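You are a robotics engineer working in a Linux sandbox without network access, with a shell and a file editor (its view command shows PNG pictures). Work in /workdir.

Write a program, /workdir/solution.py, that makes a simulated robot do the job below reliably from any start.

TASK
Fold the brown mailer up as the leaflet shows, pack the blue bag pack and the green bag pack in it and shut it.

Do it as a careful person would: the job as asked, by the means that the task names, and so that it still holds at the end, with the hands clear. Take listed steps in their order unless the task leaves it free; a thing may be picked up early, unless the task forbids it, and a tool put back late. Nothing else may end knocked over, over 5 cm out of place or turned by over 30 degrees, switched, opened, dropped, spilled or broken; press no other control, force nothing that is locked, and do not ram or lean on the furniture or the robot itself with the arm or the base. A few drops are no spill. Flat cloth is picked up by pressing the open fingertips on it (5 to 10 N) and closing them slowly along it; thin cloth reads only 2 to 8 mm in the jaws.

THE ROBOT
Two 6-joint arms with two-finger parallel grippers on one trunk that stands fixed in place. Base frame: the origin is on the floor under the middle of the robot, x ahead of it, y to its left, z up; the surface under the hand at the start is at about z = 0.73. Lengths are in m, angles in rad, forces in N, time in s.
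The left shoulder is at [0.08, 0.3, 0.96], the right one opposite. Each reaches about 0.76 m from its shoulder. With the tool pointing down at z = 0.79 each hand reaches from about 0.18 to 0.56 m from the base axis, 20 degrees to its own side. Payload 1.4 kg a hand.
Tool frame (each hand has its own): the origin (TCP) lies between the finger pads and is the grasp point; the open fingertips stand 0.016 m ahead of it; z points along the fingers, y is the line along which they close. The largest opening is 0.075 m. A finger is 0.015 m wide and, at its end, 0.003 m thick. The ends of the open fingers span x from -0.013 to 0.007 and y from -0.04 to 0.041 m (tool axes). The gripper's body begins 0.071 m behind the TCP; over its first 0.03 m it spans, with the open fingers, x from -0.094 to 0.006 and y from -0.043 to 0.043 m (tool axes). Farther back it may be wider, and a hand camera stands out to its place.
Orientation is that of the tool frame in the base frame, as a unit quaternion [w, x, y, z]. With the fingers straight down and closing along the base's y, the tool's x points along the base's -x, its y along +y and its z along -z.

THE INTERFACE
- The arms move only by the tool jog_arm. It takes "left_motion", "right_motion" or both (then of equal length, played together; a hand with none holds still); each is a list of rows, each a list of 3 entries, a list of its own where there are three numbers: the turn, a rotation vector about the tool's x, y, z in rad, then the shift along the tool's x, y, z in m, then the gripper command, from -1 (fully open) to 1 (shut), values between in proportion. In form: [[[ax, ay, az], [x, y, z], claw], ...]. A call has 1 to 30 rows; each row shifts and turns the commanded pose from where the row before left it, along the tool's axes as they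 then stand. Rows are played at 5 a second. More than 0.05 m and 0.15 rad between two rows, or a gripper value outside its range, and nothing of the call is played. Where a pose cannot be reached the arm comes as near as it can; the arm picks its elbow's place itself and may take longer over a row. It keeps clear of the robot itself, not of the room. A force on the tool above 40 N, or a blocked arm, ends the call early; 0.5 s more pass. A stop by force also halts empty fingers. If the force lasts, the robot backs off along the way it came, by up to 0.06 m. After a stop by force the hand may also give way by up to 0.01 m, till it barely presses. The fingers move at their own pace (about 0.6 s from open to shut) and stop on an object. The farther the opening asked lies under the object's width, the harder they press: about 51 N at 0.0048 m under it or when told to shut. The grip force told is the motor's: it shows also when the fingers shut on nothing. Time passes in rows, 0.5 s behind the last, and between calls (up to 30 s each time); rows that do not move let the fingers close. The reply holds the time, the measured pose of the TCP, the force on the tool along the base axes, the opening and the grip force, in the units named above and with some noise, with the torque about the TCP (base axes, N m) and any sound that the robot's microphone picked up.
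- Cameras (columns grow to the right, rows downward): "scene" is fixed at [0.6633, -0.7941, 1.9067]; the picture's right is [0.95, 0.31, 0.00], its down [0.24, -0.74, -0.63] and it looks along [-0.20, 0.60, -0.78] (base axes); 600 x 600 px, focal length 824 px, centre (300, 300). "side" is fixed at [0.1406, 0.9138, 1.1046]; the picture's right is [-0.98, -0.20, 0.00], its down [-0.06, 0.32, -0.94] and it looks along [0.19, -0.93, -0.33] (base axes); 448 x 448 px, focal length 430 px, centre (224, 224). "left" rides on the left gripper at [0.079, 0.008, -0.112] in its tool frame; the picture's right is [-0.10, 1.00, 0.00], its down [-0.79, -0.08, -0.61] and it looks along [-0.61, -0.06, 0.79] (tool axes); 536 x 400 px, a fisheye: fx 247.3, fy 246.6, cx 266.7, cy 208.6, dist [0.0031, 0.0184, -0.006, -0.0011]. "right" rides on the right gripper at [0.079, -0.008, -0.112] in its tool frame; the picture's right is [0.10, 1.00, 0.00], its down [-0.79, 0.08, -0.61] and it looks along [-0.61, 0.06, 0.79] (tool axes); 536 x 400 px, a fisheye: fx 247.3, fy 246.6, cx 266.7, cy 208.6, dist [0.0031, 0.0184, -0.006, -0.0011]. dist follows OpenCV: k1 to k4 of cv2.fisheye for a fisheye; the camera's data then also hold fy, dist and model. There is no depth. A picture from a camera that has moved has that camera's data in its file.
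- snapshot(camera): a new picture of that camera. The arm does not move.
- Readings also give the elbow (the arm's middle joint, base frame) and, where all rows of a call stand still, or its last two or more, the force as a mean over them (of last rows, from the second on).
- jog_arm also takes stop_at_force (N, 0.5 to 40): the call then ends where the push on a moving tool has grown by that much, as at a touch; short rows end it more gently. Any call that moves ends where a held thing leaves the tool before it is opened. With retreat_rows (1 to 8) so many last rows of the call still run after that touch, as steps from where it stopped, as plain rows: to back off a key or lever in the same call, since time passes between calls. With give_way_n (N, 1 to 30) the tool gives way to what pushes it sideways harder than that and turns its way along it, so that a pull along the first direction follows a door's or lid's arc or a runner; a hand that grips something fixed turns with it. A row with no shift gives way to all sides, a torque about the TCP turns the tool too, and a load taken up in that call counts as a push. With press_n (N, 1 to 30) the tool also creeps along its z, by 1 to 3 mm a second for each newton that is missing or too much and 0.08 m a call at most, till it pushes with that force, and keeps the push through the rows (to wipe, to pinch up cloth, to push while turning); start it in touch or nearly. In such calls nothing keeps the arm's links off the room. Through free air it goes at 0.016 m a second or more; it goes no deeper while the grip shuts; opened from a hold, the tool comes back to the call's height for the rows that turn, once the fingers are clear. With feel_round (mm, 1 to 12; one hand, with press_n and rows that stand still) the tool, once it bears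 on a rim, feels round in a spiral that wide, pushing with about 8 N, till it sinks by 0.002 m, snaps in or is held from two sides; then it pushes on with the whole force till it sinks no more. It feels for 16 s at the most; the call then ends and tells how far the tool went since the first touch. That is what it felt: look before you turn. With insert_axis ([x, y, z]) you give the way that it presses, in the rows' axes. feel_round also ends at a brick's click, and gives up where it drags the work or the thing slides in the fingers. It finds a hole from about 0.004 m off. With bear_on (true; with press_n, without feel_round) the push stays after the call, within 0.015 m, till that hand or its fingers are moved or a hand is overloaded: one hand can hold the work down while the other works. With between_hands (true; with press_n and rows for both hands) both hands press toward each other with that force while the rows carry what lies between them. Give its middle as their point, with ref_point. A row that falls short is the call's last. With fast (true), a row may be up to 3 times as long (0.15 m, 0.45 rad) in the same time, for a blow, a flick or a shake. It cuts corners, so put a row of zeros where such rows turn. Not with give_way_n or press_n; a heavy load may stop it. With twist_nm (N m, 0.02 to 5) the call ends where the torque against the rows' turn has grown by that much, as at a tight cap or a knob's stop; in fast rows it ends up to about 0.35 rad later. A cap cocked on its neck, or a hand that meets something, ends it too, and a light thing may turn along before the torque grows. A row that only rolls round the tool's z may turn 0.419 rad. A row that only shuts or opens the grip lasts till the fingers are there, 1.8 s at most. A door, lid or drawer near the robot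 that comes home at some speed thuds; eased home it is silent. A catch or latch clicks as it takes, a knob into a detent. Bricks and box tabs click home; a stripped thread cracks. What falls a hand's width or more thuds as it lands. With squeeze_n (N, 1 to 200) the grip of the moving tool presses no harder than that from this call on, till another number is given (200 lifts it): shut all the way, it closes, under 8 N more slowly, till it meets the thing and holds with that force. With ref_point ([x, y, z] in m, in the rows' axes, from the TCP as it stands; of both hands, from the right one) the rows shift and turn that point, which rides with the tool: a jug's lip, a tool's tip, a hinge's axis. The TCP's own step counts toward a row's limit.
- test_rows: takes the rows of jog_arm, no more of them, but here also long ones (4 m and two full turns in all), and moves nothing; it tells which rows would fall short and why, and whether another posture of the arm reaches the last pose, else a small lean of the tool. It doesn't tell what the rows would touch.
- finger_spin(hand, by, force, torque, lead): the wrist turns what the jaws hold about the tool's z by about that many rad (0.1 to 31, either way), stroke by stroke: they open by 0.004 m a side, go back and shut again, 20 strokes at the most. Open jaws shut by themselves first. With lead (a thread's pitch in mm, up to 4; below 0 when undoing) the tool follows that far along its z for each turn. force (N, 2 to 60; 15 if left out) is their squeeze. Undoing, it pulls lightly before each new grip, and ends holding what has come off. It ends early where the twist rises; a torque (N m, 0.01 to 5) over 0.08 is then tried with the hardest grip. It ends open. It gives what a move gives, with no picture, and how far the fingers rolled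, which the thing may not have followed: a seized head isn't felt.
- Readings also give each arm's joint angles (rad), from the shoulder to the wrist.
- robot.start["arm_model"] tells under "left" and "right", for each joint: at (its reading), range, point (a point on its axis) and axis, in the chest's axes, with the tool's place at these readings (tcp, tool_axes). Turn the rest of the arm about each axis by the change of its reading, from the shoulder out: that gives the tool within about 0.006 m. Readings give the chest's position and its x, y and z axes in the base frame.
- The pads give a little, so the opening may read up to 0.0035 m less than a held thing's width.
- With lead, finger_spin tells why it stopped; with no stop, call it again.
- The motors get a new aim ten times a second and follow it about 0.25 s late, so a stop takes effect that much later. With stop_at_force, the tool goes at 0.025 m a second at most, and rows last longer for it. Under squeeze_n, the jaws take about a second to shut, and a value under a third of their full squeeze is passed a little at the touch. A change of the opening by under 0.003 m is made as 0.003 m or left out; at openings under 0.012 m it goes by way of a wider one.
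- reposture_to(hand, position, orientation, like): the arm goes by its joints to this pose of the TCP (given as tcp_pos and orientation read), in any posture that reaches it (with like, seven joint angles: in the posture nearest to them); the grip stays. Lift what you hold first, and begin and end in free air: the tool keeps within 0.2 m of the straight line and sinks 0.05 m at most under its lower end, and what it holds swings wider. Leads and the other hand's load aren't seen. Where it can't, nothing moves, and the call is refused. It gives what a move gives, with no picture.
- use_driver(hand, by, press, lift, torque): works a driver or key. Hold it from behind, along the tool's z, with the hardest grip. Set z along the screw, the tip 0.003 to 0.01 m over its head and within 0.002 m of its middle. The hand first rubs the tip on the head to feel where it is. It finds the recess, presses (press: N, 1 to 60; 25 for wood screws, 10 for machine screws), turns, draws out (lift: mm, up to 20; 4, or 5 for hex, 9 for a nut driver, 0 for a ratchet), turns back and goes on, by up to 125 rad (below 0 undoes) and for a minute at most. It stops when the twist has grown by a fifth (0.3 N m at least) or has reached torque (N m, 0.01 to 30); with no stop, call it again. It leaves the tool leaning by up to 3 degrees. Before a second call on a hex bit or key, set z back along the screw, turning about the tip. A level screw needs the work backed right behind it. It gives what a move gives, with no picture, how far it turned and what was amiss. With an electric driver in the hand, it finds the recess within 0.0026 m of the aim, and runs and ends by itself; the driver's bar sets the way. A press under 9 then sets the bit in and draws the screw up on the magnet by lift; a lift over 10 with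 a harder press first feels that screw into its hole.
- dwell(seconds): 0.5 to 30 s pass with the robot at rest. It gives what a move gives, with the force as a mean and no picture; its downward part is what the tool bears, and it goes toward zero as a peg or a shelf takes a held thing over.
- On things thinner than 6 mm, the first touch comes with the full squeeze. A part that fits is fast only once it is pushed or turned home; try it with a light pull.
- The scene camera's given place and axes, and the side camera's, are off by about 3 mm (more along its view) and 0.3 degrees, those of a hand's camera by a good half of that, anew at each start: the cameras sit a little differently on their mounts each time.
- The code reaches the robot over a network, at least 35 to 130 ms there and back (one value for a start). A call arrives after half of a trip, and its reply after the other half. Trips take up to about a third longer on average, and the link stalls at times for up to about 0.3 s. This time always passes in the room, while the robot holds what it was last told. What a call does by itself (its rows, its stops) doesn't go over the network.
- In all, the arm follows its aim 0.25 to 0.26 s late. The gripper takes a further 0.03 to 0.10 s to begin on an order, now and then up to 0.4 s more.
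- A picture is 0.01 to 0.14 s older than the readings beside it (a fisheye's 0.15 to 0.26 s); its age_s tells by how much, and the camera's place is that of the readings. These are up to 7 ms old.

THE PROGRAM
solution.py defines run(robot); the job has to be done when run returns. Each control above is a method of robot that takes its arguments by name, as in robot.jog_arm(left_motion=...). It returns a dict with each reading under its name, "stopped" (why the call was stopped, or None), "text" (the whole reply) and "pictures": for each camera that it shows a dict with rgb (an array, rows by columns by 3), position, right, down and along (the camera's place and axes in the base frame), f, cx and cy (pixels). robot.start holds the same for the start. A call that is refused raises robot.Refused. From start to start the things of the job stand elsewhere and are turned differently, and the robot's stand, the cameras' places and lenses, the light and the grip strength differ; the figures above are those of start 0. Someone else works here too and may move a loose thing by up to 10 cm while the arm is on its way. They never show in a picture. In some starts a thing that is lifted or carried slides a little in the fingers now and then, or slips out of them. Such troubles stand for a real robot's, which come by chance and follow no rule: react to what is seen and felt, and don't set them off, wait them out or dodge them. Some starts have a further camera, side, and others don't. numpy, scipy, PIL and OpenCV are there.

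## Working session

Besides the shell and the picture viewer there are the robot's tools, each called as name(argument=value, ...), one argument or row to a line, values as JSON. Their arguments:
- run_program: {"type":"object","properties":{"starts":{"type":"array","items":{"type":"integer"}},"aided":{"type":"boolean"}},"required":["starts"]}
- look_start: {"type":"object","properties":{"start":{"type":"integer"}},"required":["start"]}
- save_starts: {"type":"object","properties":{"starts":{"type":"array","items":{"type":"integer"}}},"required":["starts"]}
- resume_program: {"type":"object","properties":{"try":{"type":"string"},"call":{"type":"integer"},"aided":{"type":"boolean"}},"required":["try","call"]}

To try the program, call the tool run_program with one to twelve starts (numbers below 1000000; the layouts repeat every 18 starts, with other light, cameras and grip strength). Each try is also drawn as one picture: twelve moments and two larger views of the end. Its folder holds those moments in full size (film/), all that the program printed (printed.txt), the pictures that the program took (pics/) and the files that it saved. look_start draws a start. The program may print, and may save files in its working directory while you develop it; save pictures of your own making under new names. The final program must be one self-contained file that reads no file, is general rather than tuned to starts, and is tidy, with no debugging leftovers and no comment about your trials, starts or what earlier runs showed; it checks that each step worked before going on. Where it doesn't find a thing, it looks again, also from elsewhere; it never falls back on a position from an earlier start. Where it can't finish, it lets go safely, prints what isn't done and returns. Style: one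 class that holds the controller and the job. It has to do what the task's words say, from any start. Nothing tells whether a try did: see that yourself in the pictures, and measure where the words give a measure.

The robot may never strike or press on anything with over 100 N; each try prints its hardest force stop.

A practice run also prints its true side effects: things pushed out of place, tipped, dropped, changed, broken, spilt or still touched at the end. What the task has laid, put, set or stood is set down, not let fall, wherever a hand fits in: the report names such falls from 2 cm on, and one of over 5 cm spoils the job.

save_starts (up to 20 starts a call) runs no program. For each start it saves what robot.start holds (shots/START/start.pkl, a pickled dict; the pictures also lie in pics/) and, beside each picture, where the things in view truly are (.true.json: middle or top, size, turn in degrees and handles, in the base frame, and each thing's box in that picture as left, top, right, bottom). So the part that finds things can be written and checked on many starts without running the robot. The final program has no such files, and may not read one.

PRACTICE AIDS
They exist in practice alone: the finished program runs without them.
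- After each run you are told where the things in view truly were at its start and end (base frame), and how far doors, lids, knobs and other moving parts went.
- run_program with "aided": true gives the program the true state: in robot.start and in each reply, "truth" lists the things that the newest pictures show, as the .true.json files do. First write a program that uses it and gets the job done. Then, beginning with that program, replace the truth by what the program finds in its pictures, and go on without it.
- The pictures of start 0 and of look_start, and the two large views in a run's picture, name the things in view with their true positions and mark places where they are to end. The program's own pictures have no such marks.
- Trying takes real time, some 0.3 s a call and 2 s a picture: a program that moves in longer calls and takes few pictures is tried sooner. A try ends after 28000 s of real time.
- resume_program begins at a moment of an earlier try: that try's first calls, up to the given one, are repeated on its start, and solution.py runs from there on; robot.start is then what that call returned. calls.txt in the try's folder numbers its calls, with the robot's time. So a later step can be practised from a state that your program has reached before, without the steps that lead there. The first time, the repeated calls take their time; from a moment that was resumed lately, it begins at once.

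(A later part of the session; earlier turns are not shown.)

```bash
cd /workdir && wc -l src/*.py && cat solution.py && cat build.py && ls runs | tail -8
```

```text
  202 src/0_head.py
  253 src/1_arm.py
  215 src/2_sight.py
  224 src/3_survey.py
  148 src/5_walls.py
  148 src/6_sides.py
  136 src/7_lid.py
   90 src/9_tail.py
 1416 total
import sys; sys.path.insert(0,'/workdir')
from dev import *
def f(d):
    d.QUIET=True
    d.work()
run=main(f)
import glob
open('/workdir/job.py','w').write(''.join(open(f).read() for f in sorted(glob.glob('/workdir/src/*.py'))))
051_start16
052_start16
053_start16
054_start16
055_start12
055_start2
055_start3
055_start9
```

```bash
cd /workdir && cat src/0_head.py src/1_arm.py
```

```text
"""Fold the brown mailer, pack the two bag packs in it and shut it.

The job is described in millimetres and degrees in the mailer's own frame: the origin lies
on the table under the middle of the base, X points to the lid, Y to the left of it, Z up.
The arms are described in metres and radians in the robot's base frame.
"""
from contextlib import suppress
from types import SimpleNamespace

import cv2
import numpy as np

LEFT, RIGHT = 1, -1
NAME = {LEFT: 'left', RIGHT: 'right'}
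DEG = np.pi / 180
TABLE = 0.730
DOWN = np.diag([-1.0, 1.0, -1.0])

# Arm: the six moving joints, their stiffness, and the lag that friction and sag give them.
JOINTS = [0, 1, 3, 4, 5, 6]
STIFFNESS = np.array([80, 80, 80, 10, 10, 10.0])
FRICTION = np.array([0.43, 1.5, 1.0, 0.7, 0.72, 0.85]) * DEG
SAG = np.array([0, -0.3, 0, 0, 0, 0]) * DEG
MID_POSTURE = np.array([0.5, 0.8, 1.3, 0.7, 1.6, 0])

# Errors of an arm, as expected value and spread: joint offsets (6), shift and tilt of the
# shoulder (3 + 3), shift and tilt of the camera (3 + 3), backlash (6), joint scale (6).
ERROR_MEAN = np.r_[np.array([0, 1.1, 0, 0, 0, 0]) * DEG, -0.003, 0, 0, 0, -DEG, 0, np.zeros(6),
                   np.array([0.2, 0.1, 0.1, 0.2, 0.2, 0.15]) * DEG, 0, 0.005, 0.001, -0.004, -0.004, -0.002]
ERROR_SPREAD = np.r_[np.array([0.6, 0.6, 0.7, 3.5, 1.2, 3]) * DEG, 0.02, 0.008, 0.005, np.array([0.3, 0.3, 0.5]) * DEG,
                     0.0014, 0.0014, 0.0025, [0.25 * DEG] * 3, [0.06 * DEG] * 3, [0.12 * DEG] * 3, [0.003] * 6]


def rot(vector):
    return cv2.Rodrigues(np.array(vector, float))[0]


def rotvec(R):
    v = np.array([R[2, 1] - R[1, 2], R[0, 2] - R[2, 0], R[1, 0] - R[0, 1]]) / 2
    sine, cosine = np.linalg.norm(v), (np.trace(R) - 1) / 2
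    if sine < 1e-6:
        return v if cosine > 0 else cv2.Rodrigues(R)[0].ravel()
    return v * np.arctan2(sine, cosine) / sine


def quaternion_matrix(q):
    q = np.array(q, float) / np.linalg.norm(q)
    K = np.cross(np.eye(3), q[1:])
    return np.eye(3) + 2 * q[0] * K + 2 * K @ K


def spin(degrees):
    return rot([0, 0, degrees * DEG])


def wrap(degrees):
    return (degrees + 180) % 360 - 180


def attitude(heel, roll=0, pitch=0):
    """A hand that points down, its heel toward the given azimuth, then rolled and pitched."""
    return spin(heel) @ rot([roll * DEG, 0, 0]) @ rot([0, pitch * DEG, 0]) @ DOWN


def fingertip(side=0, width=0):
    """The end of one finger (side +-1) or the point between both, in the tool's frame."""
    return np.array([0.5, side * (width / 2 + 1), 16.0])


def panel_table():
    """name: (parent, point on the crease, axis of the fold, outline when flat)."""
    table = {
        'base': (None, None, None, [(-54, -93), (54, -93), (54, 93), (-54, 93)]),
        'front': ('base', (-54, 0), (0, 1), [(-113, -90), (-54, -90), (-54, 90), (-113, 90)]),
        'back': ('base', (54, 0), (0, -1), [(54, -90), (113, -90), (113, 90), (54, 90)]),
        'lid': ('back', (113, 0), (0, -1), [(113, -82), (217.4, -82), (217.4, 82), (113, 82)]),
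        'tuck': ('lid', (217.4, 0), (0, -1), [(217.4, -78), (253, -78), (265, -73), (269.5, -62),
                                              (269.5, 62), (265, 73), (253, 78), (217.4, 78)])}
    ear = [(57, 90), (111, 90), (110, 116), (95, 140), (60, 140), (57.5, 137)]
    wing = [(113.5, 82), (210.5, 82), (192, 132.5), (158, 132.5), (142, 122), (129, 110), (120, 98)]
    for side in (LEFT, RIGHT):
        for name, parent, crease, outline in (
                ('front ear', 'front', 90, [(-x, y) for x, y in ear[::-1]]),
                ('back ear', 'back', 90, ear),
                ('outer', 'base', 93, [(-55.5, 93), (55.5, 93), (55.5, 152.5), (-55.5, 152.5)]),
                ('top', ('outer', side), 152.5, [(-51.5, 152.5), (51.5, 152.5), (51.5, 159), (-51.5, 159)]),
                ('inner', ('top', side), 159, [(-51.5, 159), (51.5, 159), (49, 217), (-49, 217)]),
                ('wing', 'lid', 82, wing)):
            table[name, side] = (parent, (0, side * crease), (side, 0),
                                 [(x, side * y) for x, y in outline[::side]])
    return table


def rim_points(outline, height=0, inset=0):
    """Points every few mm along an outline, and its direction at each but the corners."""
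    points, directions = [], []
    corners = np.c_[outline, np.full(len(outline), height)]
    for a, b in zip(corners, np.roll(corners, -1, 0)):
        count, along = int(np.linalg.norm(b - a) / 6) + 1, (b - a) / np.linalg.norm(b - a)
        points += [a + (b - a) * i / count + inset * np.cross([0, 0, 1], along) for i in range(count)]
        directions += [along * (i > 0) for i in range(count)]
    return np.array(points), np.array(directions)


def panel_poses(angles):
    """Turn and shift that take each panel from the flat blank to its folded place."""
    poses = {'base': (np.eye(3), np.array([0, 0, 1.5]))}
    for name, (parent, crease, axis, _) in list(PANELS.items())[1:]:
        (R, t), fold, crease = poses[parent], rot(np.r_[axis, 0] * angles[name] * DEG), np.r_[crease, 0]
        poses[name] = R @ fold, R @ (crease - fold @ crease) + t
    return poses


def flat_shape(points, margin=0):
    """Which points (X, Y) lie on the flat blank, grown by a margin."""
    image = np.zeros((700, 700), np.uint8)
    for *_, outline in PANELS.values():
        cv2.fillPoly(image, [np.round(np.add(outline, 350)).astype(np.int32)], 1)
    image = cv2.morphologyEx(image, cv2.MORPH_CLOSE, np.ones((5, 5)))
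    depth = cv2.distanceTransform(image, cv2.DIST_L2, 5) - cv2.distanceTransform(1 - image, cv2.DIST_L2, 5)
    index = np.clip(np.round(points[..., :2] + 350), 0, 699).astype(int)
    return depth[index[..., 1], index[..., 0]] > -margin


def project(view, points):
    """Pixels of points given in mm in the base frame, with z counted from the table."""
    x, y, z = np.moveaxis((points - view.origin) @ view.axes, -1, 0)
    lens = view.lens
    if lens.get('model') == 'fisheye':
        radius = np.hypot(x, y) + 1e-9
        angle = np.minimum(np.arctan2(radius, z), 1.6)
        scale = angle * np.polyval([*lens['dist'][::-1], 1], angle ** 2) / radius
    else:
        scale = 1 / np.maximum(z, 1)
    return np.stack([lens['cx'] + lens['f'] * x * scale, lens['cy'] + lens.get('fy', lens['f']) * y * scale], -1)


def pixel_rays(view, step):
    """The direction, near enough, in which every few pixels look."""
    lens = view.lens
    v, u = np.mgrid[step // 2:view.light.shape[0]:step, step // 2:view.light.shape[1]:step]
    x, y = (u - lens['cx']) / lens['f'], (v - lens['cy']) / lens['f']
    radius = np.hypot(x, y) + 1e-9
    angle = radius if lens.get('model') == 'fisheye' else np.arctan(radius)
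    return np.stack([x / radius * np.sin(angle), y / radius * np.sin(angle), np.cos(angle)], -1) @ view.axes.T


def sample(image, pixels):
    """The image at pixels (rows x columns x 2), NaN outside it."""
    return cv2.remap(image, pixels.astype(np.float32), None, cv2.INTER_LINEAR, borderValue=(np.nan,) * 4)


def silhouette(view, rims):
    """The pixels that the panels with these rims cover."""
    cover = np.zeros(view.light.shape, np.float32)
    ends = np.cumsum([len(points) for faces in RIMS.values() for points, _ in faces])
    for polygon in np.split(project(view, rims), ends[:-1]):
        cv2.fillPoly(cover, [np.clip(polygon * 8, -1e5, 1e5).astype(np.int32)], 1, shift=3)
    return cover


def plan_grid(step, near, far, left, height=0):
    x, y = np.meshgrid(np.arange(near, far, step), np.arange(-left, left + 1, step), indexing='ij')
    return np.stack([x, y, np.full(x.shape, height)], -1).astype(float)


def jacobian(function, x, steps):
    """The value, and its change for one step of each variable."""
    value = function(x)
    return value, np.array([(function(x + step * 0.01) - value) * 100 for step in np.diag(steps)]).T


PANELS = panel_table()
RIMS = {name: [rim_points(panel[3], face) for face in (-1.5, 1.5)] for name, panel in PANELS.items()}
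PACK_TINT = {'blue': np.array([-0.5, 0, 0.5]), 'green': np.array([-1, 2, -1]) / 3}
ATTEMPTS = 5
BLANK_MIDDLE = np.array([55.0, 0, 0])
SURVEY_TURNS = [(0, 0, -10), (-65, -30, -10), (75, 30, -10), (75, -30, 0), (30, 0, -40), (-50, 40, -30), (-85, 0, -30)]


class Trouble(Exception):
    """A step did not go as planned."""


class MailerJob:
    def __init__(self, robot):
        self.robot = robot
        self.reading = robot.start
        self.links, self.command, self.width, self.target, self.aim = {}, {}, {}, {}, {}
        self.heading, self.load, self.error, self.sightings = {}, {}, {}, {}
        for hand, name in NAME.items():
            self.links[hand] = self.measure_links(robot.start['arm_model'][name])
            self.error[hand] = ERROR_MEAN.copy()
            self.sightings[hand] = []
            self.width[hand] = 75.0
            self.rest_here(hand)
        self.sounds, self.packs = [], {}
        self.place, self.held_place = np.zeros(3), np.zeros(3)
        self.angle, self.loose = dict.fromkeys(PANELS, 0.0), ()
        self.mirror, self.holder, self.attempt = 1, None, 0
        self.depth = self.limit = None

    # ------------------------------------------------------------------ kinematics

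    def measure_links(self, model):
        chest = np.array([0, 0, 0.96])
        axes = np.array(model['axis'])[JOINTS]
        links = dict(at=np.array(model['at'])[JOINTS], range=np.array(model['range'])[JOINTS],
                     points=np.array(model['point'])[JOINTS] + chest,
                     axes=axes / np.linalg.norm(axes, axis=1)[:, None],
                     tcp=np.array(model['tcp']) + chest, tool=rot(rotvec(np.array(model['tool_axes']).T)))
        posture = np.array([0, 0.5, 1.5, 1.0, np.pi / 2, 0])
        p, R, points, axes = self.chain(links, posture)
        along = np.linalg.lstsq(np.c_[axes[4], -axes[5]], points[5] - points[4], rcond=None)[0][0]
        wrist = points[4] + axes[4] * along
        plane = np.r_[points[1:4], [wrist]] @ [1, 0, 1j] - points[0, 0]
        links.update(posture=posture, wrist=R.T @ (wrist - p), shoulder=plane[0], bones=np.diff(plane),
                     pitch=np.arctan2(R[0, 2], -R[2, 2]),
                     signs=np.sign([axes[0, 2], *-axes[1:4, 1], axes[4, 0], -axes[5, 2]]))
        return links

    @staticmethod
    def chain(links, q):
        """The tool's nominal pose, and a point on each joint's axis with its direction."""
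        R, t, points, axes = np.eye(3), np.zeros(3), [], []
        for point, axis, turn in zip(links['points'], links['axes'], q - links['at']):
            points.append(R @ point + t)
            axes.append(R @ axis)
            step = rot(axis * turn)
            R, t = R @ step, t + R @ (point - step @ point)
        return R @ links['tcp'] + t, R @ links['tool'], np.array(points), np.array(axes)

    @staticmethod
    def unchain(links, p, R):
        """Joint angles for a nominal pose, elbow up; too far a pose overstretches the elbow."""
        wrist = p + R @ links['wrist']
        out = wrist[:2] - links['points'][0, :2]
        azimuth = np.arctan2(out[1], out[0])
        M = rot([0, 0, -azimuth]) @ R
        roll, pitch = np.arcsin(np.clip(M[1, 2], -1, 1)), np.arctan2(M[0, 2], -M[2, 2])
        twist = attitude(0, roll / DEG).T @ rot([0, pitch, 0]) @ M
        pitch -= links['pitch']
        upper, fore, offset = links['bones']
        span = complex(np.hypot(*out), wrist[2]) - links['shoulder'] - offset * np.exp(1j * pitch)
        a, b = abs(upper), abs(fore)
        cosine = max((abs(span) ** 2 - a * a - b * b) / (2 * a * b), -1)
        elbow = np.arccos(cosine) if cosine < 1 else -np.sqrt(2 * cosine - 2)
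        lift = np.angle(span) + np.arctan2(b * np.sin(elbow), a + b * np.cos(elbow))
        first, second = lift - np.angle(upper), lift - elbow - np.angle(fore)
        turns = [azimuth, first, second - first, pitch - second, roll, np.arctan2(twist[1, 0], twist[0, 0])]
        return links['posture'] + links['signs'] * turns

    def true_pose(self, hand, angles, error=None):
        e = self.error[hand] if error is None else error
        links = self.links[hand]
        p, R = self.chain(links, angles + e[:6] + e[24:] * (angles - MID_POSTURE))[:2]
        tilt, root = rot(e[9:12]), links['points'][0]
        return tilt @ (p - root) + root + e[6:9], tilt @ R

    def angles_for(self, hand, p, R):
        e, links = self.error[hand], self.links[hand]
        tilt, root = rot(e[9:12]), links['points'][0]
        q = self.unchain(links, tilt.T @ (p - root - e[6:9]) + root, tilt.T @ R)
        return (q - e[:6] + e[24:] * MID_POSTURE) / (1 + e[24:])

    def slack(self, hand, angles):
        """How far the nearest joint is from its end stop."""
        low, high = self.links[hand]['range'].T
        return min((angles - low).min(), (high - angles).min())

    def balls(self, hand, angles, width):
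        """Spheres (x, y, z above the table, radius; mm) that cover the hand and the arm."""
        p, R, points, _ = self.chain(self.links[hand], angles)
        finger = np.array([(0, 1, 12, 6), (-5, 2, 3, 11), (-10, 3, -8, 16), (-18, 5, -22, 23),
                           (-45, 7, -35, 21), (-15, 9, -47, 22), (-78, 9, -46, 21)]) + [0, width / 2, 0, 0]
        half = np.vstack([finger, [(-18, 22, -72, 26), (-70, 22, -72, 26)]])
        tool = np.vstack([half, half * [1, -1, 1, 1], [(-44, 0, z, 31) for z in (-110, -145, -180)],
                          [(20, 0, -120, 10), (50, 0, -120, 10), (83, 8 * hand, -119, 18)]])
        wrist = R @ [-44, 0, -167]
        shoulder, elbow, pitch, roll = (points[1:5] - p) * 1000
        motor = (roll - wrist) / np.linalg.norm(roll - wrist)
        limbs = [(wrist + 35 * motor, wrist + 72 * motor, 2, 38), (pitch, wrist + 45 * motor, 2, 40),
                 (elbow, pitch, 7, 38), (shoulder, elbow, 7, 42)]
        balls = np.vstack([np.c_[tool[:, :3] @ R.T, tool[:, 3]]] +
                          [np.c_[np.linspace(a, b, count), [radius] * count] for a, b, count, radius in limbs])
        p_true, R_true = self.true_pose(hand, angles)
        balls[:, :3] = balls[:, :3] @ R @ R_true.T + (p_true - [0, 0, TABLE]) * 1000
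        return balls

    def posture(self, hand, leg):
        return self.angles_for(hand, leg['p'] - leg['R'] @ leg['by'], leg['R'])

    def ease(self, hand, leg):
        """How comfortably the arm reaches a leg's end, clear of its stand: above 0.2 is good."""
        angles = self.posture(hand, leg)
        x, y, z, radius = self.balls(hand, angles, leg['width'] or 0)[:-7].T
        stand = np.linalg.norm(np.clip([x - 166, np.abs(y) - 430, np.abs(z - 90) - 35], 0, None), axis=0) - radius
        return min(self.slack(hand, angles), angles[2] - 0.25, stand.min() / 100)

    def read_joints(self, hand):
        return np.array(self.reading[NAME[hand] + '_joint angles'])[JOINTS]

    def read_pose(self, hand):
        return (np.array(self.reading[NAME[hand] + '_tcp_pos']),
                quaternion_matrix(self.reading[NAME[hand] + '_orientation']))

    def read_width(self, hand):
        return self.reading[NAME[hand] + '_grip_width'] * 1000

    def sensed_pose(self, hand, q=None, lag=None, error=None):
        """Where the tool truly is, from the motors' angles and the way they are pulled."""
        if q is None:
            q = self.read_joints(hand)
            lag = self.target[hand] - q
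        e = self.error[hand] if error is None else error
        return self.true_pose(hand, q - e[18:24] * np.tanh(lag / (0.6 * FRICTION)), e)

    # ---------------------------------------------------------------------- motion

    def rest_here(self, hand):
        """The robot has taken the measured pose as its command."""
        self.command[hand] = self.read_pose(hand)
        self.target[hand] = self.read_joints(hand)
        self.aim[hand] = self.read_joints(hand)
        self.heading[hand] = np.zeros(6)
        self.load[hand] = np.zeros(6)

    def frame(self, place=None, mirror=None):
        """Axes and origin of the mailer's frame; mirrored work has its Y reversed."""
        x, y, turn = self.place if place is None else place
        return spin(turn) * [1, mirror or self.mirror, 1], np.array([x / 1000, y / 1000, TABLE])

    def leg(self, point, turn, width=None, by=fingertip(), push=(0, 0, 0), at=None,
            pace=20, rows=None, place=None, mirror=None):
        """One straight move of the tool point `by` to `point`, pushing with `push` through `at`."""
        axes, origin = self.frame(place, mirror)
        flip = np.array([1, mirror or self.mirror, 1])
        R = axes @ (attitude(*turn) if len(np.shape(turn)) == 1 else turn) * flip
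        by = by * flip / 1000
        p = axes @ point / 1000 + origin
        force = axes @ push
        lever = R @ by + (0 if at is None else axes @ np.subtract(at, point) / 1000)
        return dict(p=p, R=R, width=width, by=by, load=np.r_[force, np.cross(lever, force)],
                    pace=pace / 1000, rows=rows)

    def route(self, hand, legs):
        """Joint angles, opening and load for each row along the legs."""
        angles, width, load = self.aim[hand], self.width[hand], self.load[hand]
        steps = []
        for leg in legs:
            p0, R0 = self.true_pose(hand, angles)
            by, turn = leg['by'], rotvec(R0.T @ leg['R'])
            shift = leg['p'] - p0 - R0 @ by
            width = width if leg['width'] is None else leg['width']
            first, last = angles, self.posture(hand, leg)
            rows = leg['rows'] or int(max(np.linalg.norm(shift) / leg['pace'],
                                          np.abs(last - first).max() / (5 * leg['pace']))) + 1
            for t in np.arange(1, rows + 1) / rows:
                if leg.get('swing'):
                    angles = first + (last - first) * t
                else:
                    R = R0 @ rot(turn * t)
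                    angles = self.angles_for(hand, p0 + R0 @ by + shift * t - R @ by, R)
                steps.append((angles, width, load + (leg['load'] - load) * t))
            load = leg['load']
        return steps

    def go(self, legs, rest=0, **options):
        """Play the legs of one hand or both, allowing for the joints' friction and give."""
        routes = {hand: self.route(hand, way if isinstance(way, list) else [way]) for hand, way in legs.items()}
        count = max(map(len, routes.values())) + rest
        if any(self.slack(hand, step[0]) < -0.05 for hand in routes for step in routes[hand]):
            self.out_of_reach(routes)
        rows = {hand: [] for hand in routes}
        for i in range(count):
            poses = {hand: self.lead(hand, *steps[min(i, len(steps) - 1)]) for hand, steps in routes.items()}
            parts = 1 + int(max(max(np.linalg.norm(p - self.command[hand][0]) / 0.048,
                                    np.linalg.norm(rotvec(self.command[hand][1].T @ R)) / 0.145)
                                for hand, (p, R) in poses.items()))
            for left in range(parts, 0, -1):
                for hand, (p, R) in poses.items():
                    p0, R0 = self.command[hand]
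                    shift, turn = (p - p0) / left, rotvec(R0.T @ R) / left
                    rows[hand].append([turn.tolist(), (R0.T @ shift).tolist(), 1 - self.width[hand] / 37.5])
                    self.command[hand] = (p0 + shift, R0 @ rot(turn))
        for i in range(0, len(rows[hand]), 30):
            self.send({hand: rows[hand][i:i + 30] for hand in rows}, options)

    def out_of_reach(self, routes):
        raise Trouble('a pose is out of reach')

    def lead(self, hand, angles, width, load):
        """The pose to command so that the arm comes to `angles` and bears `load` there."""
        links = self.links[hand]
        self.heading[hand] = np.clip(self.heading[hand] + (angles - self.aim[hand]) / (0.15 * DEG), -1, 1)
        p, _, points, axes = self.chain(links, angles)
        torque = np.cross(axes, p - points) @ load[:3] + axes @ load[3:]
        target = angles + self.heading[hand] * (FRICTION + self.error[hand][18:24]) + SAG + torque / STIFFNESS
        self.target[hand] = np.clip(target, links['range'][:, 0] + 0.01, links['range'][:, 1] - 0.01)
        self.aim[hand], self.width[hand], self.load[hand] = angles, float(width), load
        return self.chain(links, self.target[hand])[:2]

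    def send(self, rows, options):
        reply = self.robot.jog_arm(**{NAME[hand] + '_motion': rows[hand] for hand in rows}, **options)
        self.take(reply)
        short = [key for key in reply if 'out of reach' in key]
        if reply['stopped'] or short:
            for hand in rows:
                self.rest_here(hand)
            raise Trouble(reply['stopped'] or short[0])

    def take(self, reply):
        self.reading = reply
        self.sounds += [str(value) for key, value in reply.items() if 'sound' in key or 'hear' in key]

    def wait(self, seconds):
        self.take(self.robot.dwell(seconds=seconds))

    def where(self, hand):
        """The fingertips' place in the base frame, in mm with z counted from the table, and the hand's axes."""
        p, R = self.sensed_pose(hand)
        return (p - [0, 0, TABLE]) * 1000 + R @ fingertip(), R

    def spot(self, point, turn, width=None, **more):
        """A leg to a place given in the base frame, in mm, with z counted from the table."""
        return self.leg(point, turn, width, place=(0, 0, 0), mirror=1, **more)

    def free(self, point, turn, width=None, **more):
        """Such a leg through free air, made joint by joint."""
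        return dict(self.spot(point, turn, width, pace=35, **more), swing=True)

    def aside(self, hand, ahead=310):
        """The leg to where a hand is out of the way and its camera sees the mailer."""
        return self.free((ahead, hand * 380, 180), (0, -hand * 25, 0))

    def park(self, *hands):
        self.go({hand: self.aside(hand) for hand in hands}, rest=2)

    def withdraw(self):
        """Ease off, set down a pack that is held, let go, and draw both hands back and aside."""
        self.holder = None
        for hand in NAME:
            tip, R = self.where(hand)
            with suppress(Trouble):
                self.go({hand: self.spot(tip, R, rows=4)})
                if self.width[hand] == 0 and self.read_width(hand) > 40:
                    self.go({hand: self.spot((*tip[:2], 5), R, pace=7)}, stop_at_force=12)
        for hand in NAME:
            tip, R = self.where(hand)
            back = tip - 70 * R[:, 2] * (tip[2] < 160)
            for leg in (self.spot(tip, R, min(self.read_width(hand) + 22, 75), rows=4), self.spot(back, R, pace=10),
                        self.spot((*back[:2], max(back[2], 150)), R), self.aside(hand)):
                with suppress(Trouble):
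                    self.go({hand: leg}, squeeze_n=200)
```

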